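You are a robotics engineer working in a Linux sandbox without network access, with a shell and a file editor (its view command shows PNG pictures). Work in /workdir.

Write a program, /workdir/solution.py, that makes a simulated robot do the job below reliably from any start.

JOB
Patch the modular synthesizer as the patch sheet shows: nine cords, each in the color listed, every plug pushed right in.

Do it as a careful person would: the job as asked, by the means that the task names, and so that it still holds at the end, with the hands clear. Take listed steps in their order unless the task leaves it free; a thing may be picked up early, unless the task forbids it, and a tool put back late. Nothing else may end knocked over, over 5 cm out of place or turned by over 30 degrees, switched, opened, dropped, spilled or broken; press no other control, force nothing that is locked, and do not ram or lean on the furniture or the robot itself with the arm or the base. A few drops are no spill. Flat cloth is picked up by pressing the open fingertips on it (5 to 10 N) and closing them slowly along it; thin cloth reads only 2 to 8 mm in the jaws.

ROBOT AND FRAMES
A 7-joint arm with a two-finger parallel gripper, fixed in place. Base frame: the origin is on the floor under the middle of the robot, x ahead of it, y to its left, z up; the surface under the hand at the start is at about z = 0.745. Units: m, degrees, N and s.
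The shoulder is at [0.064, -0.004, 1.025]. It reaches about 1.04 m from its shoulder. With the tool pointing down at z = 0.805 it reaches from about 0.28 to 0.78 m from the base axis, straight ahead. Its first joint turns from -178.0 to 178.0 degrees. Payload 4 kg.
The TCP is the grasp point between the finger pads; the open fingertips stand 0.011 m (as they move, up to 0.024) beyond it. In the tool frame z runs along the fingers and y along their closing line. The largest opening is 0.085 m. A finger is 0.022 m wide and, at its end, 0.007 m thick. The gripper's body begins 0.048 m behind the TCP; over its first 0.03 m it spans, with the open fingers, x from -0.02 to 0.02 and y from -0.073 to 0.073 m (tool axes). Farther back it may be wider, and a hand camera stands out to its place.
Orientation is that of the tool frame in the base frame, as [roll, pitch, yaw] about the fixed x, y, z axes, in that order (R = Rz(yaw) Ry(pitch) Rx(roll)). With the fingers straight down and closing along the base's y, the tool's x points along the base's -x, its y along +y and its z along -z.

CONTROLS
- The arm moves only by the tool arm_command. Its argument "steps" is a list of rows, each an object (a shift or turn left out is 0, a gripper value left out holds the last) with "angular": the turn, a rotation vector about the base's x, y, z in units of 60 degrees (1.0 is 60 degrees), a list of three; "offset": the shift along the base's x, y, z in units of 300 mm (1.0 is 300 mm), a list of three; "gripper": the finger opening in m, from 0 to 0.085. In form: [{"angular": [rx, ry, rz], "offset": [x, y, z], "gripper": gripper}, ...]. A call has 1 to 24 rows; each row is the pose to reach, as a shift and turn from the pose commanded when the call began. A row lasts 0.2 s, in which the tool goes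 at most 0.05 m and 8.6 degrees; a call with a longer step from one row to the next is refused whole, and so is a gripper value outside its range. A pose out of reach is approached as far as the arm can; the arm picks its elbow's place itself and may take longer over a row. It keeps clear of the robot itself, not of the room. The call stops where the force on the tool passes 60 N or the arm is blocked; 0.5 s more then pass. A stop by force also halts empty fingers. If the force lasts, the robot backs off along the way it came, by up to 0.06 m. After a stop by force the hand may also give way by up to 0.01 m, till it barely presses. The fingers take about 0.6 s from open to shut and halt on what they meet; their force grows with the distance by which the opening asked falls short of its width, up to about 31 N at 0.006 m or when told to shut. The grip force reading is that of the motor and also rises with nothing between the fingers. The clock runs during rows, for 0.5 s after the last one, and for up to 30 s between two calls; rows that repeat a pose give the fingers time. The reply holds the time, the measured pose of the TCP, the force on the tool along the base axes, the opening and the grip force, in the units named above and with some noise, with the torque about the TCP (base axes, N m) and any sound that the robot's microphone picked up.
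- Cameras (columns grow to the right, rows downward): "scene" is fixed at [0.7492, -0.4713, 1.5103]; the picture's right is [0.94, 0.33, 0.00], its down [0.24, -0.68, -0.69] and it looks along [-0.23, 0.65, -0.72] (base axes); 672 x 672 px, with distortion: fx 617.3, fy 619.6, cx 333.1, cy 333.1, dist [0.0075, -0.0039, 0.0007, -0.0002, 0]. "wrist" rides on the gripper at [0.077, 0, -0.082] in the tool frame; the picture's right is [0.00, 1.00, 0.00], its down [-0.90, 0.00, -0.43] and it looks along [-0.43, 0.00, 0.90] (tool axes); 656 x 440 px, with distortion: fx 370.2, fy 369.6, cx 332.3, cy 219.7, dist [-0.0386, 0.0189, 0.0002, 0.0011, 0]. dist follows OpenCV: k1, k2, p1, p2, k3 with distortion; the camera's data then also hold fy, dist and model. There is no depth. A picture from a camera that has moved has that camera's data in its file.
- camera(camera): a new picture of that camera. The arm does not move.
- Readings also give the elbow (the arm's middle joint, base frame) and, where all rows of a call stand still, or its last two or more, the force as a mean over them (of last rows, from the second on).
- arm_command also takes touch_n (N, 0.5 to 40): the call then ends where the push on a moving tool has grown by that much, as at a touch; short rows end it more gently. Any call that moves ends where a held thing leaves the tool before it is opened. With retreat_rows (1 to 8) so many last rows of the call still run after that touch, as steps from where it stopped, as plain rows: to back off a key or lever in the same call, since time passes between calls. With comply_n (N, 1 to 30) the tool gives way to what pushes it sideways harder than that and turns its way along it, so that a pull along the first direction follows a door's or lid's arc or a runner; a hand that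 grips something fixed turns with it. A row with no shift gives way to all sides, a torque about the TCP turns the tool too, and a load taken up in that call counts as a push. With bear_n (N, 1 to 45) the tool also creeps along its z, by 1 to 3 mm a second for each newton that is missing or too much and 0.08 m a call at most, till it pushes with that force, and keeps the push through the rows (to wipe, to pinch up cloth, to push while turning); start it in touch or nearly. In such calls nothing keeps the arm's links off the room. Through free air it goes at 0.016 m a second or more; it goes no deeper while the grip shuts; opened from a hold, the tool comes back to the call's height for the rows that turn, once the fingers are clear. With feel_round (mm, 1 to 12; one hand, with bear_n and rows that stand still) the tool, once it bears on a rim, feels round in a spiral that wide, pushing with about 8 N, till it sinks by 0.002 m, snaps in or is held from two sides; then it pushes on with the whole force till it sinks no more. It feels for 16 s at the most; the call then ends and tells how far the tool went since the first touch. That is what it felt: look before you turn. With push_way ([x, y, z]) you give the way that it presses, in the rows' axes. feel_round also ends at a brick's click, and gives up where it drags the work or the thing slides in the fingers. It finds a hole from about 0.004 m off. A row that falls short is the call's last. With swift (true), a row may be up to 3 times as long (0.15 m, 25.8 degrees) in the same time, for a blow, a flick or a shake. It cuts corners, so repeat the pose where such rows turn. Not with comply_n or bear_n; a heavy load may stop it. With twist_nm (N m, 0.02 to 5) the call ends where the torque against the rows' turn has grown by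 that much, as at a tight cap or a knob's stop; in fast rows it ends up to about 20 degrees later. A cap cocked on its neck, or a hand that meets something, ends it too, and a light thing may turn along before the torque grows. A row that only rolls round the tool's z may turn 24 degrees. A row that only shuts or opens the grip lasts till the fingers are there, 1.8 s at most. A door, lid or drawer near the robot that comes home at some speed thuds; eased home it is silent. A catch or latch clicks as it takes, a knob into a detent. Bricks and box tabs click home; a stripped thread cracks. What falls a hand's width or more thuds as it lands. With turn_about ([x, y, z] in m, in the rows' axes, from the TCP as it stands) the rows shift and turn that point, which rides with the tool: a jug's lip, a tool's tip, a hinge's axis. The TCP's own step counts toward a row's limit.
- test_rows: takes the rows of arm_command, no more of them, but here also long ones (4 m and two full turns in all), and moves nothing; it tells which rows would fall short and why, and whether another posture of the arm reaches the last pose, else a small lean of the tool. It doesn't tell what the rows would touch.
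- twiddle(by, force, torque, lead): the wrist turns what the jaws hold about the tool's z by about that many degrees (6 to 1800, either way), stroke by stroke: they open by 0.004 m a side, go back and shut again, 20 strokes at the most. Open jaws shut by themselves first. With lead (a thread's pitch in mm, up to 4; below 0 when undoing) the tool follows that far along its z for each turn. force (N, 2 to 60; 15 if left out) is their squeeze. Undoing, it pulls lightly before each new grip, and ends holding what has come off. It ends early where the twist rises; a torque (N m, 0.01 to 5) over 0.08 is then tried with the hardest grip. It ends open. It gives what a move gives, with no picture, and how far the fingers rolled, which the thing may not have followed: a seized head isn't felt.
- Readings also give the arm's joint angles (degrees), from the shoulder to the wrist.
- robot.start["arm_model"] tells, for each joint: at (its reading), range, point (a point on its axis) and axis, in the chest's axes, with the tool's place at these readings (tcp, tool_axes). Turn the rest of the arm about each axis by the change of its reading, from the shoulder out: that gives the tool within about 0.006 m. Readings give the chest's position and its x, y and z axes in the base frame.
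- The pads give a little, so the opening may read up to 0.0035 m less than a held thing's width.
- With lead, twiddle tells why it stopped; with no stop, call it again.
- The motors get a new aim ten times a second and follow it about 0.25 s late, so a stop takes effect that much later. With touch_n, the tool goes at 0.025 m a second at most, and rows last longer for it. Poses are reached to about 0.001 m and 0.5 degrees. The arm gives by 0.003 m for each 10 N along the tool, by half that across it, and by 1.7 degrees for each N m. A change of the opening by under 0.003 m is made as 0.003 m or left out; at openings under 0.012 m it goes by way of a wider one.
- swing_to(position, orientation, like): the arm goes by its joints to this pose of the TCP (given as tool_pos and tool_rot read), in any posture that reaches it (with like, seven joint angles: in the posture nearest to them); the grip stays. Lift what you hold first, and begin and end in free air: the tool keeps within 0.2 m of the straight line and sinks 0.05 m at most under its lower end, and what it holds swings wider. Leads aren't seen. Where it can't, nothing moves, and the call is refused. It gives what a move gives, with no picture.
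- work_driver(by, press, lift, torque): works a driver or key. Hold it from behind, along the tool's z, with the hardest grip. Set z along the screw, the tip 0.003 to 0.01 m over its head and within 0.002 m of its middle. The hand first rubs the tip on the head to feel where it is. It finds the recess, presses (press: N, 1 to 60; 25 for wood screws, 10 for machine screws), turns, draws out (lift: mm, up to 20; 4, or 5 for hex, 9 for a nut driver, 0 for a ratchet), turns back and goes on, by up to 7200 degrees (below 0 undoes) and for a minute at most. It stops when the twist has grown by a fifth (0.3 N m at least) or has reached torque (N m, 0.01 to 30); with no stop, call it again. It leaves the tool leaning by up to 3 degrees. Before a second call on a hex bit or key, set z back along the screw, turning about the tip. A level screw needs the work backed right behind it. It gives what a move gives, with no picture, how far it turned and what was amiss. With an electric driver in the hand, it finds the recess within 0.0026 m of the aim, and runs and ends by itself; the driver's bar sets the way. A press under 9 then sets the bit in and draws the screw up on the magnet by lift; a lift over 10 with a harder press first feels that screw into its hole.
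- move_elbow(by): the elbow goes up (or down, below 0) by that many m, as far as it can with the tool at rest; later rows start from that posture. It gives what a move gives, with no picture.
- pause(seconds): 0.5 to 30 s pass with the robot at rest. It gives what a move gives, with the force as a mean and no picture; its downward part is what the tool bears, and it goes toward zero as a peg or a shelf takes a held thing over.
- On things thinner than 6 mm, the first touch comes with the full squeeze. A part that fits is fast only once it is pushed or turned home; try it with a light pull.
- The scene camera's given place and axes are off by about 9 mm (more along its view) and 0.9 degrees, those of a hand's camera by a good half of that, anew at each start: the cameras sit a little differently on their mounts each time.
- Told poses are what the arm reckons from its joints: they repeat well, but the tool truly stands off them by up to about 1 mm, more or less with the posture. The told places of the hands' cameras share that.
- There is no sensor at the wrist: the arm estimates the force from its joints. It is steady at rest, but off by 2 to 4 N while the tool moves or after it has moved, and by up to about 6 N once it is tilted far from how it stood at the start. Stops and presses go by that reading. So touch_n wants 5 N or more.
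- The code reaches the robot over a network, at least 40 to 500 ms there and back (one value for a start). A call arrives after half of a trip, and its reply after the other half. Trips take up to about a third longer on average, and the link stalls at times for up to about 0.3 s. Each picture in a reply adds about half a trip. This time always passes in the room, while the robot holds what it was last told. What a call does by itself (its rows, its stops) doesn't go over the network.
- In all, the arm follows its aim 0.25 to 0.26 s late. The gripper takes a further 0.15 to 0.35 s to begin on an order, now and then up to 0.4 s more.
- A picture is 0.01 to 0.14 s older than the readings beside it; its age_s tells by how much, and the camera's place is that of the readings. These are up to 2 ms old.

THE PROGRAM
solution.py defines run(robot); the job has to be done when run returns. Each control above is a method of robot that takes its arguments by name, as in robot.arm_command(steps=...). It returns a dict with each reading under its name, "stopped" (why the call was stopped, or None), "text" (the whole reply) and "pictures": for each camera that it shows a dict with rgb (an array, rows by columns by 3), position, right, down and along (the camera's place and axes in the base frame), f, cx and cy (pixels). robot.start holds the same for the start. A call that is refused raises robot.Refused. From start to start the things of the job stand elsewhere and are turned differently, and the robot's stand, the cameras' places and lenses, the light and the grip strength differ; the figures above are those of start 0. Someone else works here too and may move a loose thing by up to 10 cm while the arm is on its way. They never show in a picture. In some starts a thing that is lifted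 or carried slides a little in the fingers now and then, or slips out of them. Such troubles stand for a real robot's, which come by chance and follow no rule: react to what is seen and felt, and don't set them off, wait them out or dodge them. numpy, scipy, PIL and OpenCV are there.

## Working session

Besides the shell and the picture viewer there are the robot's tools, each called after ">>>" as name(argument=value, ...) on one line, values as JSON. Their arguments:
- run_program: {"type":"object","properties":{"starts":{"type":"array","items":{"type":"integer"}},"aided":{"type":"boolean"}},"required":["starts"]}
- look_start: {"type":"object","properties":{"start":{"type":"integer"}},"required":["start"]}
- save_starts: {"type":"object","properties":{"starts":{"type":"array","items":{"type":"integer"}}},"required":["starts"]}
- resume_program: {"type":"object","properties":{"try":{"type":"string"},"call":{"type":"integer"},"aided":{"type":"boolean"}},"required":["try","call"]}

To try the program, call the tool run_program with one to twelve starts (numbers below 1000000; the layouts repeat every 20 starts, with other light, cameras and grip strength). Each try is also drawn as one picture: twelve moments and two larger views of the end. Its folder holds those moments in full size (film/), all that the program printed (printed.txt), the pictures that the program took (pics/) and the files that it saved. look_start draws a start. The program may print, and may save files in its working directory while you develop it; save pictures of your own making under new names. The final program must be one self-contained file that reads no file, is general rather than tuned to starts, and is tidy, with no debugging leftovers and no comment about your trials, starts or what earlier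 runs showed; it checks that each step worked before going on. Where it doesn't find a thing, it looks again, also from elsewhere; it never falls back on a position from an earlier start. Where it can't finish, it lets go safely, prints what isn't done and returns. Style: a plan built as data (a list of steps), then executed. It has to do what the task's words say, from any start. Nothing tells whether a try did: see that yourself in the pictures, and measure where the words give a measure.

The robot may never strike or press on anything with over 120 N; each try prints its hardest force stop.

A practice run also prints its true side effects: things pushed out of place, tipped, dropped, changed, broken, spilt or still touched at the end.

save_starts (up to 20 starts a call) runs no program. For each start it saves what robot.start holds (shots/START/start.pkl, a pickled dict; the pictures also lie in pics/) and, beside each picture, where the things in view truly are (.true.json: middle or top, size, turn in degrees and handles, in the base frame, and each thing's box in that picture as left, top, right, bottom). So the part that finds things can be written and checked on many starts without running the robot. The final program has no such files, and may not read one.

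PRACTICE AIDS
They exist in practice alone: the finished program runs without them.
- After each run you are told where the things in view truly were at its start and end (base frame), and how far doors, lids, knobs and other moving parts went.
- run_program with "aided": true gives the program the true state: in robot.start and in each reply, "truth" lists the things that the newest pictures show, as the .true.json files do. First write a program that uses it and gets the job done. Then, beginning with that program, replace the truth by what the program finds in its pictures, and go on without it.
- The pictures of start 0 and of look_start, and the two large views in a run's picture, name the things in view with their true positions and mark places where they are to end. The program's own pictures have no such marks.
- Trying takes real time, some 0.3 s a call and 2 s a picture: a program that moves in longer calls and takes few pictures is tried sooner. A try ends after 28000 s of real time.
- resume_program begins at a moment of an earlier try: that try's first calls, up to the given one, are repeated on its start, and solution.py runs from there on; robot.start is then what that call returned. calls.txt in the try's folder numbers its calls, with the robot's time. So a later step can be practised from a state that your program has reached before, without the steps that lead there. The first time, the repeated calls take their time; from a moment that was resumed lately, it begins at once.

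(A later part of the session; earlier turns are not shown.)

```bash
cd /workdir; sed -n 1,480p src/g_skills.py
```

```text
# ---------------------------------------------------------------- the work

STATIONS = [(-0.36, 0.0), (-0.34, -0.18), (-0.11, -0.17), (0.11, -0.17), (0.34, -0.18), (0.36, 0.0)]
HEADINGS = (0, 8, -8, 16, -16, 24, -24)
CARRY_HEIGHT, LAID_REACH = 0.335, 0.235
GOOD_FIT, FAIR_FIT, NO_FIT = 0.0005, 0.0008, 0.0014
HOPELESS = 16   # the cost from which a grasp of a plug is not worth trying
# Where a pin feels for its jack, in mm ahead of and beside the place that the pictures give.
SEARCH = [(0, 0), (1.8, 0), (-1.8, 0), (3.6, 0), (-3.6, 0), (0.9, 1.6), (0.9, -1.6), (5.4, 0), (-5.4, 0), (-0.9, 1.6), (-0.9, -1.6),
          (7.2, 0), (-7.2, 0)]


@dataclass
class Landing:
    """Where the free end of a cord is laid while its other end goes into a jack."""
    spot: np.ndarray
    outward: np.ndarray     # from the jack to the spot
    cost: float


class Patcher:
    """The skills that the plan is made of."""

    def __init__(self, robot):
        self.arm = Arm(robot)
        self.room = self.pilot = self.map = None
        self.held = None        # the plug in the hand, in the tool frame
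        self.width = 0.0        # the opening at which it was gripped
        self.loose = []         # plugs on the table at the last survey
        self.cords = []
        self.cord = None        # the one in work
        self.free_ends = {}     # for a jack, where the other end of its cord was last
        self.trail = []         # poses that the held plug has come through
        self.dropped = None     # where a plug was lost
        self.unloaded = 0.0     # the upward force reading before a push
        self.failed = []        # places where a grasp did not work

    # ---- looking

    def find_synthesizer(self):
        """Find the panel, and how the hand camera truly sits."""
        arm = self.arm
        start_view = arm.look()
        panel, share = find_panel(arm.scene())
        if panel is None:
            raise Trouble("the synthesizer is not in the scene picture")
        panel[2, 3] = TABLE_Z + CASE_HEIGHT
        room = self.room = Room(panel)
        self.pilot = Pilot(arm, room)
        views = []
        for x, y in ((-0.06, -0.05), (0.06, -0.08), (-0.15, -0.08)):
            views.append(self.pilot.look_at(room.spot(x, y), 0.38))
            panel, share = find_panel(views[-1]) if views[-1] else (None, 0)
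            log("panel", share)  #DBG
            if share > 0.7:
                break
        else:
            raise Trouble("the hand camera does not find the panel")
        room.panel = panel
        for x, y, distance, turn, lean in ((-0.13, 0.0, 0.2, -20, 10), (0.08, 0.0, 0.22, 25, 0), (0.16, -0.06, 0.32, 0, 0)):
            views.append(self.pilot.look_at(room.spot(x, y, CASE_HEIGHT), distance, about(UP, turn) @ room.back, lean))
        views = [start_view] + [view for view in views if view]
        panel, correction, fingers = calibrate(views, panel, arm.told_mount)
        share = np.median([fit_panel([view], panel, (0.003, 0.0015))[1] for view in views[1:]])
        log("calibrated", panel_numbers(panel), correction, fingers, share)  #DBG
        if share < 0.7 or fingers < 0.35:
            raise Trouble("the pictures of the panel and the fingers do not agree")
        room.panel, arm.correction = panel, correction

    def survey(self, everywhere):
        """Map the loose cords; places where none lay before are left out, unless `everywhere` is set."""
        room = self.room
        known = np.concatenate([cord.path for cord in self.cords]) if self.cords and not everywhere else None
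        spots = [room.spot(x, y) for x, y in STATIONS]
        if known is not None:
            nearest = set(norm(known[:, None] - np.array(spots)).argmin(1))
            spots = [spot for k, spot in enumerate(spots) if k in nearest or k in (2, 3)]
        if (self.arm.pose[:3, 3] - room.panel[:3, 3]) @ room.right > 0:
            spots.reverse()
        views = [view for view in (self.pilot.look_at(spot, 0.34) for spot in spots) if view]
        self.follow_panel(views)
        self.map, self.loose = TableMap(room, views), plugs_on_table(room, views)
        self.cords = self.map.cords(self.loose)
        log("survey", [v.n for v in views], [(c.plug.colour[0], *np.round(room.local(c.plug.middle)[:2] * 1e3).astype(int).tolist(), c.other is not None, c.covered) for c in self.cords])  #DBG

    def refit_panel(self, views):
        """The panel's pose as these views give it, and how well they agree with it; a small move of the case is followed."""
        room, fits = self.room, []
        for reaches in ((), (0.006,), (0.012, 0.006)):
            fits.append(fit_panel(views, room.panel, reaches + (0.003, 0.0015)))
            if fits[-1][1] > 0.8:
                break
        panel, share = max(fits, key=lambda fit: fit[1])
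        log("  panel moved", (panel[:3, 3] - room.panel[:3, 3]) * 1e3, len(fits), share)  #DBG
        if share > 0.6 and norm(panel[:2, 3] - room.panel[:2, 3]) > 0.002:
            room.panel = shifted(panel, UP * (room.panel[2, 3] - panel[2, 3]))
        return panel, share

    def sight_jack(self, jack):
        """Where a jack is, by a new view."""
        panel, share = self.refit_panel([self.arm.look()])
        if share < 0.4:
            raise Trouble("the panel is not where it was")
        return apply(panel, JACKS[jack])

    def follow_panel(self, views):
        """Find the panel anew if it has been moved."""
        if views and self.refit_panel(views)[1] < 0.5:
            panel, share = max((find_panel(view) for view in views), key=lambda fit: fit[1])
            log("PANEL anew", share, None if panel is None else panel_numbers(panel))  #DBG
            if share > 0.6:
                self.room.panel = fit_panel(views, panel, (0.003, 0.0015))[0]

    def search(self, colour, target, distance, wanted):
        """Plugs of a colour that are loose around a place, in any attitude, and the views that show them."""
        room = self.room
        standing = np.array([room.jack(name) + UP * BARREL / 2 for name in room.plugged] + [np.zeros(3)])

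        def possible(points):
            heights = points[:, 2] - room.table
            return wanted(points) & (heights > 0) & (heights < 0.16) & (norm(points[:, None] - standing).min(1) > 0.012)

        views = [self.pilot.look_at(target, distance, lean=lean, aside=aside * distance) for lean, aside in ((0, -0.3), (22, 0), (0, 0.3))]
        views = [view for view in views if view]
        plugs = [fit_plug(views, plug) for view in views for plug in lying_plugs(view, colour, room.table)]
        plugs = distinct([plug for plug in plugs + plugs_in_space(views, colour, possible)
                          if plug.misfit < 0.0006 and possible(plug.at(np.array([-BARREL, 0]))).all() and spread(views, plug) > 8])
        log("  search", [v.n for v in views], *[f"{np.round(room.local(p.front) * 1e3)}{np.round(p.axis @ room.panel[:3, :3], 1)}{p.misfit * 1e3:.2f}" for p in plugs])  #DBG
        return plugs, views

    def lay_there(self, plug):
        """Whether this plug is one of those that lay on the table at the last survey."""
        return any(old.colour == plug.colour and norm(old.middle - plug.middle) < 0.012 and old.axis @ plug.axis > 0.85 for old in self.loose)

    def may_be_tied(self, point, colour):
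        """Whether a point is within the reach of a cord of this colour that has just one end plugged in."""
        plugged = self.room.plugged
        roots = [a if a in plugged else b for own, a, b in PATCH_SHEET if own == colour and (a in plugged) != (b in plugged)]
        return any(norm(self.room.jack(root) - point) < CORD_LENGTH + 0.03 for root in roots)

    def failures_at(self, point, reach):
        return sum(norm(place - point) < reach for place in self.failed)

    # ---- taking a plug

    def best_grasp(self, plug, table_map=None, others=(), grasps=None):
        """The cheapest grasp that the arm reaches and that keeps the hand clear, or None."""
        room = self.room
        grasps = grasps or possible_grasps(plug, room)
        if not grasps:
            return None
        tools = np.array([grasp.pose_for(plug, room) for grasp in grasps])
        _, margins = self.arm.kinematics.postures(tools)
        hindered = table_map.in_the_way(table_map.heights(others), plug, tools) if table_map else np.zeros(len(tools))
        for grasp, margin, count in zip(grasps, margins, hindered):
            grasp.cost += max(12 - margin, 0) / 3 + 1.5 * min(count, 8) + 0.1 * count if margin > 4 else np.inf
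        best = None
        for grasp, tool in sorted(zip(grasps, tools), key=lambda pair: pair[0].cost):
            if grasp.cost >= (best.cost if best else np.inf):
                break
            clearance = room.hand_clearance([tool, shifted(tool, grasp.out * 0.035)], touching=True).min()
            grasp.cost += max(0.008 - clearance, 0) * 500
            if clearance > 0.0025 and (best is None or grasp.cost < best.cost):
                best = grasp
        return best

    def examine(self, plug, grasp):
        """Look at a plug closely, from both sides; gives its pose and the views."""
        tool = grasp.pose_for(plug, self.room)
        heading, views = level(tool[:3, 0] + tool[:3, 2]), []

        def suits(tool):
            eye = apply(tool, CAMERA_MOUNT[:3, 3])
            sides = np.cross([eye] + [view.place for view in views] - plug.middle, plug.axis)
            return (np.all(angle_between(sides[0], sides[1:]) > 17) and self.room.in_sight(eye, plug.middle)
                    and self.arm.would_show(tool, plug.at(np.array([-0.036, -0.012, 0.004]))))

        for aside, lean in ((0.065, -20), (-0.065, -20), (0, -20), (0.12, 0), (-0.12, 0), (0.04, 15), (-0.04, 15)):
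            view = self.pilot.look_at(plug.middle, 0.19, heading, lean, aside, suits) if len(views) < 4 else None
            views += [view] if view else []
            if view and len(views) > 1:
                fitted = settle(views, plug, self.room)
                if fitted.misfit < (GOOD_FIT if len(views) < 3 else FAIR_FIT) and spread(views, fitted) > 16:
                    return fitted, views
        self.failed.append(plug.middle)
        raise Trouble("the plug is not to be made out where it was")

    def take(self, plug, grasp):
        """Look at a plug closely, choose the grasp anew and grip it; gives the grasp."""
        arm, room = self.arm, self.room
        plug, views = self.examine(plug, grasp)
        x, y, _ = room.local(plug.middle)
        around = TableMap(room, views, (x - 0.08, y - 0.08), (x + 0.08, y + 0.08), plug)
        grasp = self.best_grasp(plug, around, [other for other in plugs_on_table(room, views) if norm(other.middle - plug.middle) > 0.008])
        self.failed.append(plug.middle)
        if grasp is None:
            raise Trouble("the plug cannot be gripped")
        self.pilot.approach(shifted(grasp.pose_for(plug, room), grasp.out * 0.035))
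        near = arm.look()
        plug = settle(views + [near], plug, room)
        log("  take", (room.local(plug.front) * 1e3).round(), (plug.axis @ room.panel[:3, :3]).round(2), "misfit %.2f near %.2f" % (plug.misfit * 1e3, plug_misfit([near], plug.colour, plug.front, plug.axis)[0] * 1e3), grasp.slant, grasp.camera, grasp.out.round(2), grasp.cost)  #DBG
        if shows_plug(near, plug) and plug_misfit([near], plug.colour, plug.front, plug.axis)[0] > NO_FIT:
            raise Trouble("the plug is no longer where it was")
        self.pick_up(plug, grasp.pose_for(plug, room), grasp.out, 0.0075, 0.0108)
        self.failed.pop()
        return grasp

    def pick_up(self, plug, tool, out, thinnest, thickest):
        """Go in to the tool pose from `out`, close the fingers, check the width of what they hold and lift it."""
        arm = self.arm
        arm.move(tool, step=0.012, rest=1)
        if (arm.pose[:3, 3] - tool[:3, 3]) @ out < 0.0025:
            arm.grip(0.0)
        if not thinnest < arm.gap < thickest:
            arm.look(True)  #DBG
            arm.grip(OPENING)
            arm.shift(out * 0.035)
            raise Trouble("the fingers did not get hold")
        held = plug.moved(inverse(arm.look().tool))
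        log("  held", held.front, held.axis, arm.gap, arm.reply["gripper_force"])  #DBG
        self.held, self.width = Plug(plug.colour, held.front * [1, 0, 1], unit(held.axis * [1, 0, 1])), arm.gap
        self.trail = [shifted(arm.aim, UP * 0.004)]
        self.carry([shifted(arm.aim, unit(out + UP) * 0.04)], 0.015)

    def carry(self, poses, step=0.025, rest=0):
        done = self.arm.move(*poses, step=step, rest=rest)
        if not done:
            self.arm.move(self.arm.aim, rest=2)
        self.check_grip()
        if not done:
            raise Trouble("the arm could not carry the plug all the way")
        self.trail += poses

    def check_grip(self):
        if self.arm.gap < max(self.width - 0.0022, 0.001):
            self.dropped = apply(self.arm.pose, PINCH)
            raise Trouble("the plug slipped from the fingers")

    def put_down(self, places, tether=None):
        """Lay the held plug flat on the table, at the first that will do of these places for its tip, each with its direction."""
        arm, choices = self.arm, []
        for cost, (tip, axis) in enumerate(places):
            tool = placing(self.held, tip * [1, 1, 0] + UP * (self.room.table + BARREL_RADIUS + 0.0005), axis, -UP)
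            tool = shifted(tool, UP * max(0, self.room.table + 0.0007 - apply(tool, FINGERTIPS)[:, 2].min()))
            for height, long_way in itertools.product((0.04, 0.08, 0.13), (False, True)):
                start, end = self.pilot.raised(arm.aim, height), self.pilot.raised(tool, height)
                choices.append((cost + 10 * height + 2 * long_way, [[start, *turning(start, end, long_way), shifted(tool, UP * 0.015)], [tool]]))
        legs = self.pilot.best_path(choices, tether)
        if legs is None:
            raise Trouble("there is no place to put the plug down")
        self.carry(legs[0], 0.02)
        self.carry(legs[1], 0.008)
        arm.grip(OPENING)
        self.held, place = None, apply(arm.pose, PINCH)
        arm.shift(UP * 0.05, step=0.02)
        return place

    # ---- plugging in

    def headings(self, held, jack):
        """Directions from which the hand can put a held plug into a jack, each with its cost."""
        room = self.room
        headings = [about(UP, angle) @ room.back for angle in HEADINGS]
        homes = [placing(held, room.jack(jack) - UP * PIN, -UP, heading) for heading in headings]
        clearances = room.hand_clearance(homes, touching=True)
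        return [(abs(angle) / 12 + max(0.008 - clearance, 0) * 400, heading)
                for angle, heading, clearance in zip(HEADINGS, headings, clearances) if clearance > 0.002]

    def insert(self, jack):
        """Put the held plug, which stands upright over the jack, in; then let go of it."""
        arm, room = self.arm, self.room
        heading, place = level(arm.aim[:3, 2]), room.jack(jack)
        for height in (0.016, 0.007):
            self.carry([placing(self.held, place + UP * height, -UP, heading)], 0.008, rest=1)
            place = self.sight_jack(jack)
        surface = None
        for ahead, aside in SEARCH:
            target = place + (heading * ahead + np.cross(heading, UP) * aside) / 1000 - UP * (surface or 0)
            depth = self.feel_for_hole(target, heading, 0.0024 if surface is None else 0.0018)
            if depth > 0.007:
                break
            surface = depth if surface is None else surface + min(depth, 0)
            self.carry([placing(self.held, target + UP * (0.004 - min(depth, 0)), -UP, heading)], 0.004)
            arm.look(True)  #DBG
        else:
            raise Trouble("the pin does not find the jack")
        load = self.press(self.held, 20, PIN + 0.0012 - depth)
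        log("RESULT", jack, "snap" if arm.snapped else "NO SNAP", (ahead, aside), "load %.1f" % load, "surface", surface)  #DBG
        room.plugged[jack], self.held = self.held.colour, None
        self.release()
        there = arm.snapped or self.press_home(jack, place, heading)
        self.back_off()
        arm.scene()  #DBG
        if not there:
            del room.plugged[jack]
            self.dropped = place
            raise Trouble("the plug does not stand in the jack")

    def back_off(self):
        aim = self.arm.aim
        self.arm.move(shifted(aim, -0.035 * aim[:3, 2]), shifted(aim, -0.07 * aim[:3, 2] + 0.03 * UP), step=0.018)

    def step_down(self, plug, target, upright, gain, way=1):
        """Lower a held plug by 2 mm, keeping it upright over the target although the arm gives and drifts under the load."""
        arm = self.arm
        tip, aimed = apply(arm.pose, plug.at(PIN)), apply(arm.aim, plug.at(PIN))
        drift = arm.kinematics.drift(arm.joints) * 0.8 * (way * (tip[2] - aimed[2]) > 0.0015)
        turn = rotation(0.7 * rotation_vector(upright @ arm.pose[:3, :3].T)) @ arm.aim[:3, :3]
        arm.move(pose(aimed + gain * (target - tip) * [1, 1, 0] - (UP + drift) * 0.002 * way, turn, plug.at(PIN)))
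        tip, aimed = apply(arm.pose, plug.at(PIN)), apply(arm.aim, plug.at(PIN))
        frame = axes(UP, np.cross(level(upright[:, 2]), UP)); log("   push", ((tip - target) @ frame * 1e3).round(1), ((tip - aimed) @ frame * 1e3).round(1), (arm.force @ frame).round(1), arm.gap)  #DBG
        return target[2] - tip[2], tip[2] - aimed[2]

    def wiggle(self):
        """Circle a little under the load, which frees a pin that binds in its jack."""
        angles = np.linspace(0, 2 * np.pi, 9)
        circle = [shifted(self.arm.aim, 0.0025 * np.array([np.cos(angle), np.sin(angle), 0])) for angle in angles]
        self.arm.follow(circle + [self.arm.aim])

    def feel_for_hole(self, target, heading, rim):
        """Lower the held plug until it stops or is well in, and give its depth; only past `rim` is it pushed with some force."""
        arm, upright = self.arm, holding(self.held, -UP, heading)
        arm.snapped, self.unloaded = False, arm.force[2]
        for _ in range(25):
            depth, give = self.step_down(self.held, target, upright, 0.45)
            self.check_grip()
            if depth > 0.007 or give > (0.0028 if depth < rim else 0.0105):
                break
            if give > 0.007:
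                self.wiggle()
        return depth

    def press(self, plug, limit, travel):
        """Push a gripped plug down until it snaps in, the load passes `limit` or the hand has gone `travel`; gives the highest load."""
        arm, gap, highest = self.arm, self.arm.gap, 0.0
        target, upright = apply(arm.pose, plug.at(PIN)), holding(plug, -UP, level(arm.pose[:3, 2]))
        for _ in range(40):
            depth, _ = self.step_down(plug, target, upright, 0.45)
            highest = max(highest, arm.force[2] - self.unloaded)
            if arm.snapped or depth > travel or abs(arm.gap - gap) > 0.002:
                break
            if highest > 12:
                self.wiggle()
            if arm.snapped or highest > limit:
                break
        return highest

    def release(self):
        """Take the load off a plug in its jack, and open the fingers."""
        self.arm.move(self.arm.pose, step=0.005)
        self.arm.grip(OPENING)
        self.arm.look()

    def press_home(self, jack, place, heading):
        """Push a plug right in with the fingers closed on its strain relief, so that they bear on the barrel's rim.

        Tells whether a plug stood in the jack.
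        """
        arm, turn, there = self.arm, axes(leaning(heading, 74), UP), False
        for standing_out in (0.003, 0.0065, 0.0):
            plug = Plug(self.room.plugged[jack], place + UP * standing_out, -UP)
            tool = pose(plug.at(-BARREL - 0.002) + heading * 0.007, turn, np.array([-FINGER_HALF_WIDTH, 0, FINGER_END]))
            arm.move(shifted(arm.aim, UP * 0.004), tool, step=0.008, turn=4, rest=1)
            arm.look()
            arm.move(tool, rest=1)
            arm.grip(0.0)
            self.unloaded, gap, load = arm.force[2], arm.gap, 0.0
            log("  relief", arm.gap); arm.look(True)  #DBG
            if 0.003 < gap < 0.008:
                load = self.press(plug.moved(inverse(arm.pose)), 42, 0.012)
            log("RESULT2", jack, "snap" if arm.snapped else "NO SNAP", "load %.1f" % load, gap, arm.gap); arm.look(True)  #DBG
            self.release()
            there |= gap > 0.003
            if arm.snapped or load > 42:
                return True
        return there

    def unplug(self, jack):
        """Pull the plug out of a jack, and keep hold of it."""
        arm, room = self.arm, self.room
        colour = room.plugged.pop(jack)
        try:
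            grasp = Grasp(-room.back, 68, 1, 0)
            plug = Plug(colour, room.jack(jack), -UP)
            held = plug.moved(inverse(grasp.tool(plug, 0.0065)))
            headings = [heading for _, heading in sorted(self.headings(held, jack), key=lambda item: item[0])]
        finally:
            room.plugged[jack] = colour
        homes = [placing(held, plug.at(PIN), -UP, heading) for heading in headings]
        ways = [(home, heading) for home, heading in zip(homes, headings) if arm.kinematics.postures([home])[1][0] > 4]
        if not ways:
            raise Trouble("the plug cannot be reached to be pulled out")
        home, heading = ways[0]
        self.pilot.approach(shifted(home, -0.04 * home[:3, 2] + 0.01 * UP))
        place = self.sight_jack(jack)
        arm.move(placing(held, place - UP * PIN, -UP, heading), step=0.01, rest=1)
        arm.grip(0.0)
        rest, low = arm.force[2], arm.pose[2, 3]
        for _ in range(25):
            self.step_down(held, place, holding(held, -UP, heading), 0.45, -1)
            if arm.gap < 0.007 or arm.pose[2, 3] - low > PIN + 0.003 or rest - arm.force[2] > 30:
                break
            if rest - arm.force[2] > 8:
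                self.wiggle()
        log("UNPLUG", jack, arm.gap, arm.pose[2, 3] - low); arm.look(True)  #DBG
        if arm.gap < 0.007 or arm.pose[2, 3] - low < PIN:
            self.release()
            arm.snapped = False
            self.press_home(jack, place, heading)
            self.back_off()
            raise Trouble("the plug does not come out")
        del room.plugged[jack]
        self.held, self.width, self.trail = held, arm.gap, []
        self.carry([shifted(arm.pose, UP * 0.02), shifted(arm.pose, UP * 0.03 - heading * 0.09)], 0.012)

    # ---- the first end of a cord

    def spot_cost(self, room_left, spot, direction):
        """How much may go wrong in taking up a plug that has been laid at this spot."""
        far = max(norm((spot - self.arm.kinematics.shoulder)[:2]) - 0.6, 0)
        return 6 * self.map.crowding(room_left, spot, direction) + 25 * far + 3 * self.failures_at(spot, 0.05)

    def landings(self, jack, cord):
        """Places beside a jack for the cord's free end, the clearest first."""
        room, room_left = self.room, self.map.room_left(cord)
        x, y, _ = JACKS[jack]
        landings = []
        for side, (front, cost) in itertools.product((-1, 1), ((-0.16, 0), (-0.18, 0.7), (-0.14, 1.0), (-0.12, 1.0))):
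            spot = room.spot(x + side * np.sqrt(LAID_REACH ** 2 - (front - y) ** 2), front)
            outward = level(spot - room.jack(jack))
            if front < -0.13 or abs(room.local(spot)[0]) > CASE_HIGH[0] + 0.09:
                landings.append(Landing(spot, outward, cost + self.spot_cost(room_left, spot, outward)))
        return sorted(landings, key=lambda landing: landing.cost)

    def cord_cost(self, cord):
        """How much may go wrong in lifting this cord off the table."""
        crossings = sum(norm(cord.path[:, None] - other.path).min() < 0.004 for other in self.cords
                        if other.plug.colour == cord.plug.colour and other.plug is not cord.plug and other.plug is not cord.other)
        x, y, _ = self.room.local(cord.path.mean(0))
        return 6 * min(cord.covered, 2) + 2 * crossings + 9 * (cord.other is None) + 8 * min(abs(x), 0.4) + 4 * max(y + 0.2, 0)

    def choose_cord(self, colour, jack):
        """The cord of this colour that is best to take, and how to grip its plug; or None twice."""
        choices = []
        for cord in self.cords:
            if cord.plug.colour == colour and (cord.other or not self.may_be_tied(cord.plug.middle, colour)):
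                grasp = self.best_grasp(cord.plug, self.map, self.loose)
                cost = (grasp.cost if grasp else np.inf) + 7 * self.failures_at(cord.plug.middle, 0.015)
                log("   cord", self.room.local(cord.plug.middle)[:2], cost, self.cord_cost(cord))  #DBG
                if cost < HOPELESS:
                    choices.append((cost + self.cord_cost(cord) + self.landings(jack, cord)[0].cost, cord, grasp))
        log("  choices", [round(float(c[0]), 1) for c in choices])  #DBG
        return min(choices, key=lambda choice: choice[0], default=(0, None, None))[1:]

    def first_end(self, colour, jack):
        """Take a cord of this colour off the table and plug it into the jack."""
        cord, grasp = self.find_dropped_cord(colour)
        for everywhere in (False, True)[self.dropped is not None or not self.cords:]:
            self.survey(everywhere)
            if cord is None:
                cord, grasp = self.choose_cord(colour, jack)
            if cord is not None:
                break
        self.cord, self.dropped = cord, None
        if cord is None:
            self.take_by_lead(colour)
        if cord is None or not (self.take(cord.plug, grasp).fits_jack and self.lay_cord(jack)):
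            self.lay_clear()
            raise Trouble("a cord had to be laid clear first")
        self.insert(jack)

    def find_dropped_cord(self, colour):
        """A cord that was lost over the synthesizer, and how to grip it; or None twice."""
        if self.dropped is None or self.room.local(self.dropped)[1] < -0.2:
            return None, None
        x, y, _ = self.room.local(self.dropped)
        plugs, _ = self.search(colour, self.room.spot(x, min(y, -0.08)), 0.36, lambda points: norm(points - self.dropped) < 0.45)
        choices = [(Cord(plug, None, plug.at(np.array([-0.04, 0]))), self.best_grasp(plug)) for plug in plugs
```

```bash
cd /workdir; sed -n 480,742p src/g_skills.py
```

```text
        choices = [(Cord(plug, None, plug.at(np.array([-0.04, 0]))), self.best_grasp(plug)) for plug in plugs
                   if not (self.lay_there(plug) or self.may_be_tied(plug.middle, colour) or self.failures_at(plug.middle, 0.015) > 1)]
        return min((choice for choice in choices if choice[1]), key=lambda choice: choice[1].cost, default=(None, None))

    def choose_lead(self, colour):
        """The piece of a lead that is best to grip, best of all a little behind a plug, and how; or None twice."""
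        ends = np.array([plug.middle for plug in self.loose if plug.colour == colour] + [np.zeros(3)])
        jacks = np.array([self.room.jack(name) for name in self.room.plugged] + [np.zeros(3)])
        pieces = [(25 * min(abs(norm(ends - piece.middle).min() - 0.055), 0.12) + 7 * self.failures_at(piece.middle, 0.03)
                   + 60 * max(0.15 - norm(jacks - piece.middle).min(), 0), piece)
                  for piece in self.map.leads(colour) if not self.may_be_tied(piece.middle, colour)]
        best = (HOPELESS, None, None)
        for cost, piece in sorted(pieces, key=lambda item: item[0]):
            grasp = self.best_grasp(piece, self.map, self.loose, lead_grasps()) if cost < best[0] else None
            if grasp and cost + grasp.cost < best[0]:
                best = (cost + grasp.cost, piece, grasp)
        log("  leads", len(pieces), best[0], best[1] and self.room.local(best[1].middle), best[2])  #DBG
        return best[1:]

    def take_by_lead(self, colour):
        """Grip a cord by its lead, where none of its plugs can be taken."""
        room = self.room
        piece, grasp = self.choose_lead(colour)
        if piece is None:
            self.dropped = room.spot(0, -0.05)
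            raise Trouble(f"no {colour} cord can be taken")
        self.failed.append(piece.middle)
        self.pilot.approach(shifted(grasp.pose_for(piece, room), UP * 0.05))
        x, y, _ = room.local(piece.middle)
        pieces = TableMap(room, [self.arm.look()], (x - 0.025, y - 0.025), (x + 0.025, y + 0.025)).leads(colour, 0.001)
        seen = min(pieces, key=lambda other: norm(other.middle - piece.middle), default=None)
        if seen is None or norm(seen.middle - piece.middle) > 0.008:
            raise Trouble("the lead is no longer where it was")
        log("  lead moved", (seen.middle - piece.middle) * 1e3)  #DBG
        piece = piece.moved(pose(seen.middle - piece.middle))
        self.pick_up(piece, shifted(grasp.pose_for(piece, room), -UP * 0.001), UP, 0.0015, 0.006)

    def lay_clear(self):
        """Draw the held cord past the case to a clear place where the arm works easily."""
        room, plug = self.room, self.held.moved(self.arm.aim)
        room_left, start = self.map.room_left(self.cord), room.spot(*room.local(plug.middle)[:2])
        places = []
        for x, y in itertools.product(np.linspace(-0.36, 0.36, 19), (-0.14, -0.165, -0.19)):
            spot = room.spot(x, y)
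            clearances = room.clearance(np.linspace(start, spot, 30))
            if norm(spot - start) > 0.08 and clearances.min() > min(0.025, clearances[0] - 0.003):
                for turn in (0, 35, -35):
                    axis = about(UP, turn) @ level(spot - start)
                    laid = Plug(plug.colour, spot - PIN * axis + UP * BARREL_RADIUS, axis)
                    near = room.hand_clearance([Grasp(UP, 68, 1, 0).pose_for(laid, room)], touching=True)[0]
                    cost = self.spot_cost(room_left, spot, axis) + 8 * abs(norm(spot - start) - 0.18) + abs(turn) / 35 + 500 * max(0.008 - near, 0)
                    places.append((cost, spot, axis))
        places = [place[1:] for place in sorted(places, key=lambda place: place[0])[:10]]
        log("  clear", [(room.local(spot)[:2] * 1e3).round().tolist() for spot, _ in places])  #DBG
        self.put_down(places if self.cord else [(spot, level(plug.axis)) for spot, _ in places[:5]] + places)

    def lay_cord(self, jack):
        """Lift the held cord, lay its free end out on the table and bring the held plug over the jack; tells whether the arm can."""
        for landing in self.landings(jack, self.cord):
            legs = self.pilot.best_path(self.ways_with_cord(jack, landing))
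            if legs:
                break
        else:
            return False
        log("  landing", self.room.local(landing.spot), landing.cost)  #DBG
        self.free_ends[jack] = landing.spot - 0.03 * landing.outward
        self.loose = [plug for plug in self.loose if norm(self.cord.path[[0, -1]] - plug.at(-BARREL - RELIEF)).min() > 0.012]
        self.carry(legs[0], 0.022, rest=6)
        self.arm.scene()  #DBG
        self.carry(legs[1], 0.014)
        self.carry(legs[2], 0.018)
        self.arm.scene()  #DBG
        return True

    def ways_with_cord(self, jack, landing):
        """Ways to lift the whole cord, trail its free end to the landing and bring the held plug over the jack."""
        room, held, start = self.room, self.held, self.arm.aim
        hook, outward = held.at(-0.085), landing.outward
        here, touchdown = apply(start, hook), landing.spot + 0.05 * outward
        headings = self.headings(held, jack)
        choices = []
        for dip, skew, pull, long_way in itertools.product((65, 40), (0, 0.5), (0, 0.08, 0.16), (False, True)):
            turn = holding(held, -level(outward + skew * room.back), leaning(room.back, 90 - dip))
            x, y, _ = room.local(here - pull * self.pilot.outward(here))
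            top = pose(room.spot(x, max(y, -0.2), CARRY_HEIGHT), turn, hook)
            lift = [*turning(start, top, long_way), pose(room.spot(x, np.clip(y, -0.2, -0.15), CARRY_HEIGHT), turn, hook),
                    pose(touchdown + UP * CARRY_HEIGHT, turn, hook)]
            lay = [pose(touchdown + UP * height - outward * back, turn, hook) for height, back in ((0.31, 0.005), (0.27, 0.075), (0.215, 0.135))]
            for cost, heading in headings:
                arrive = [placing(held, room.jack(jack) + UP * height - heading * short, -UP, heading) for height, short in ((0.06, 0.025), (0.03, 0))]
                home = [placing(held, room.jack(jack) - UP * PIN, -UP, heading)]
                choices.append((cost + (65 - dip) / 40 + skew + 12 * pull + 0.5 * long_way, [lift, lay, arrive, home]))
        return choices

    # ---- the second end

    def find_free_end(self, jack):
        """The plug at the other end of the cord that is in this jack, or None."""
        room, colour = self.room, self.room.plugged[jack]
        root = room.jack(jack) + UP * (BARREL + RELIEF)
        near, self.dropped = self.free_ends.get(jack, root) if self.dropped is None else self.dropped, None
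        last = list(room.plugged.values()).count(colour) == 2 * [line[0] for line in PATCH_SHEET].count(colour) - 1
        plugs, seen = [], []

        def likeliest(candidates):
            return min(candidates, key=lambda plug: norm(plug.middle - near) + 200 * plug.misfit + 0.3 * self.lay_there(plug), default=None)

        for (x, y, _), distance in ((room.local(near), 0.28), (JACKS[jack] - [0, 0.07, 0], 0.38), (room.local(near), 0.2)):
            found, views = self.search(colour, room.spot(x, min(y, -0.04)), distance, lambda points: norm(points - root) < CORD_LENGTH + 0.01)
            plugs, seen = distinct(plugs + found), seen + views
            sure = [plug for plug in plugs if last or (views and leads_onto_panel(views, plug, room))]
            log("  sure", [(room.local(p.front) * 1e3).round().tolist() for p in sure])  #DBG
            if sure:
                return likeliest(sure)
            new = [plug for plug in plugs if not self.lay_there(plug)]
            if new and distance > 0.3:
                whole = [cord.plug for cord in TableMap(room, seen).cords(plugs_on_table(room, seen, [colour])) if cord.other]
                new = [plug for plug in new if all(norm(plug.middle - other.middle) > 0.008 for other in whole)]
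            if len(seen) > 3 and len(new) == 1 and norm(new[0].middle - near) < 0.12:
                return new[0]
        return None

    def second_end(self, first, jack):
        """Plug the free end of the cord that is in the jack `first` into the other jack."""
        room = self.room
        root = room.jack(first) + UP * (BARREL + RELIEF)

        def tether(path):
            return norm(path[:, :3, :3] @ self.held.at(-BARREL - RELIEF) + path[:, :3, 3] - root).max() < CORD_LENGTH - 0.035

        plug = self.find_free_end(first)
        grasp = plug and self.failures_at(plug.middle, 0.02) < 3 and self.best_grasp(plug)
        if not grasp:
            self.failed.append(self.free_ends.get(first, root))
            self.unplug(first)
            if not self.lay_cord(first):
                raise Trouble("the arm cannot lay the cord anew")
            self.insert(first)
            raise Trouble("the cord had to be laid anew")
        self.free_ends[first] = plug.middle
        grasp = self.take(plug, grasp)
        legs = self.pilot.best_path(self.ways_with_free_end(jack), tether) if grasp.fits_jack else None
        if legs is None:
            landings = sorted(self.landings(first, self.cord), key=lambda landing: landing.cost + 10 * norm(landing.spot - plug.middle))
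            self.free_ends[first] = self.put_down([(landing.spot - landing.outward * short, about(UP, turn) @ landing.outward)
                                                   for landing in landings[:2] for short in (0, 0.03) for turn in (0, 25, -25)], tether)
            self.failed.append(plug.middle)
            raise Trouble("the free end had to be laid out anew")
        self.carry(legs[0], 0.02)
        self.carry(legs[1], 0.014)
        self.arm.scene()  #DBG
        self.insert(jack)

    def ways_with_free_end(self, jack):
        """Ways to bring the held plug over the jack so that the slack of its cord falls to the back."""
        room, held, start = self.room, self.held, self.arm.aim
        place, choices = room.jack(jack), []
        for (cost, heading), tilt, height, long_way in itertools.product(self.headings(held, jack), (50, 30), (0.15, 0.11), (False, True)):
            def tilted(tip, degrees):
                return placing(held, tip, leaning(-heading, degrees), heading)

            lifted, over = self.pilot.raised(start, 0.15), tilted(place + UP * height, tilt)
            lower = [tilted(place + UP * 0.065 + heading * 0.015, tilt * 0.8), tilted(place + UP * 0.03, 0)]
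            choices.append((cost + (50 - tilt) / 20 + 15 * (0.15 - height) + 3 * long_way,
                            [[lifted, *turning(lifted, over, long_way)], lower, [tilted(place - UP * PIN, 0)]]))
        return choices

    # ---- the steps of the plan

    def plug_in(self, colour, jack, other):
        """Put one end of the cord that joins two jacks into the first of them."""
        if jack not in self.room.plugged:
            if other in self.room.plugged:
                self.second_end(other, jack)
            else:
                self.first_end(colour, jack)

    def check_plugs(self):
        """Look whether each plug still stands in its jack."""
        room = self.room
        views = [self.pilot.look_at(room.spot(x, -0.02, CASE_HEIGHT), 0.3, lean=35) for x in (-0.14, 0, 0.14)]
        views = [view for view in views if view]
        gone = []
        for jack, colour in room.plugged.items():
            barrel = room.jack(jack) + np.outer(np.linspace(0.002, 0.022, 9), UP)
            sights = [colour_depth(view, colour, barrel) for view in views]
            shares = [np.mean(depth > 0) for depth, shown in sights if shown.all()]
            log("CHECK", jack, np.round(shares, 2))  #DBG
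            if shares and max(shares) < 0.4:
                gone.append(jack)
        for jack in gone:
            del room.plugged[jack]
            self.dropped = room.jack(jack)
        if gone:
            raise Trouble("no plug is seen in " + ", ".join(gone))

    def stand_clear(self):
        self.arm.move(self.pilot.raised(self.arm.aim, 0.28), grip=OPENING)

    def recover(self):
        """Take what the hand holds back the way it came and let go of it; then see whether the panel has been moved."""
        arm = self.arm
        if self.held is not None and arm.gap > 0.002 and self.trail:
            arm.move(*self.trail[::-1], step=0.018)
            self.dropped = apply(arm.pose, PINCH)
        self.held, self.trail = None, []
        arm.grip(OPENING)
        if self.pilot:
            arm.move(shifted(arm.aim, -0.04 * arm.aim[:3, 2]), self.pilot.raised(shifted(arm.aim, -0.04 * arm.aim[:3, 2]), 0.12))
            view = self.pilot.look_at(self.room.spot(0, -0.07), 0.38)
            if view:
                self.follow_panel([view])


# ---------------------------------------------------------------- the plan

@dataclass
class Step:
    text: str
    skill: object
    arguments: tuple = ()
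    attempts: int = 1


def make_plan():
    plan = [Step("find the synthesizer", Patcher.find_synthesizer, attempts=3)]
    for line, backward in WORK_ORDER:
        colour, *jacks = PATCH_SHEET[line]
        for jack, other in (jacks, jacks[::-1])[::-1 if backward else 1]:
            plan.append(Step(f"put a {colour} plug into {jack}", Patcher.plug_in, (colour, jack, other), attempts=8))
    return plan + [Step("check the plugs", Patcher.check_plugs)]


def execute(step, patcher):
    """Carry out a step, with a recovery after each attempt that fails; tells whether it worked."""
    for attempt in range(step.attempts):
        if time.time() - patcher.arm.began > 3900: return False  #DBG
        log("STEP", step.text, attempt)  #DBG
        try:
            step.skill(patcher, *step.arguments)
            return True
        except Exception as fault:
            print(f"{step.text}: {fault}")
            log("TROUBLE", fault, "" if isinstance(fault, Trouble) else "CRASH " + __import__("traceback").format_exc()); patcher.arm.scene()  #DBG
        try:
            patcher.recover()
        except Exception as fault:
            print(f"recovery: {fault}")
            log("TROUBLE recovery", fault, "" if isinstance(fault, Trouble) else "CRASH " + __import__("traceback").format_exc())  #DBG
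    return False


def run(robot):
    patcher = Patcher(robot)
    first, *work = make_plan()
    undone = [first] + work
    if execute(first, patcher):
        for _ in range(2):
            undone = [step for step in work if not execute(step, patcher)]
            if not undone:
                break
        patcher.stand_clear()
    print("not done: " + "; ".join(step.text for step in undone) if undone else "all nine cords are patched")
```

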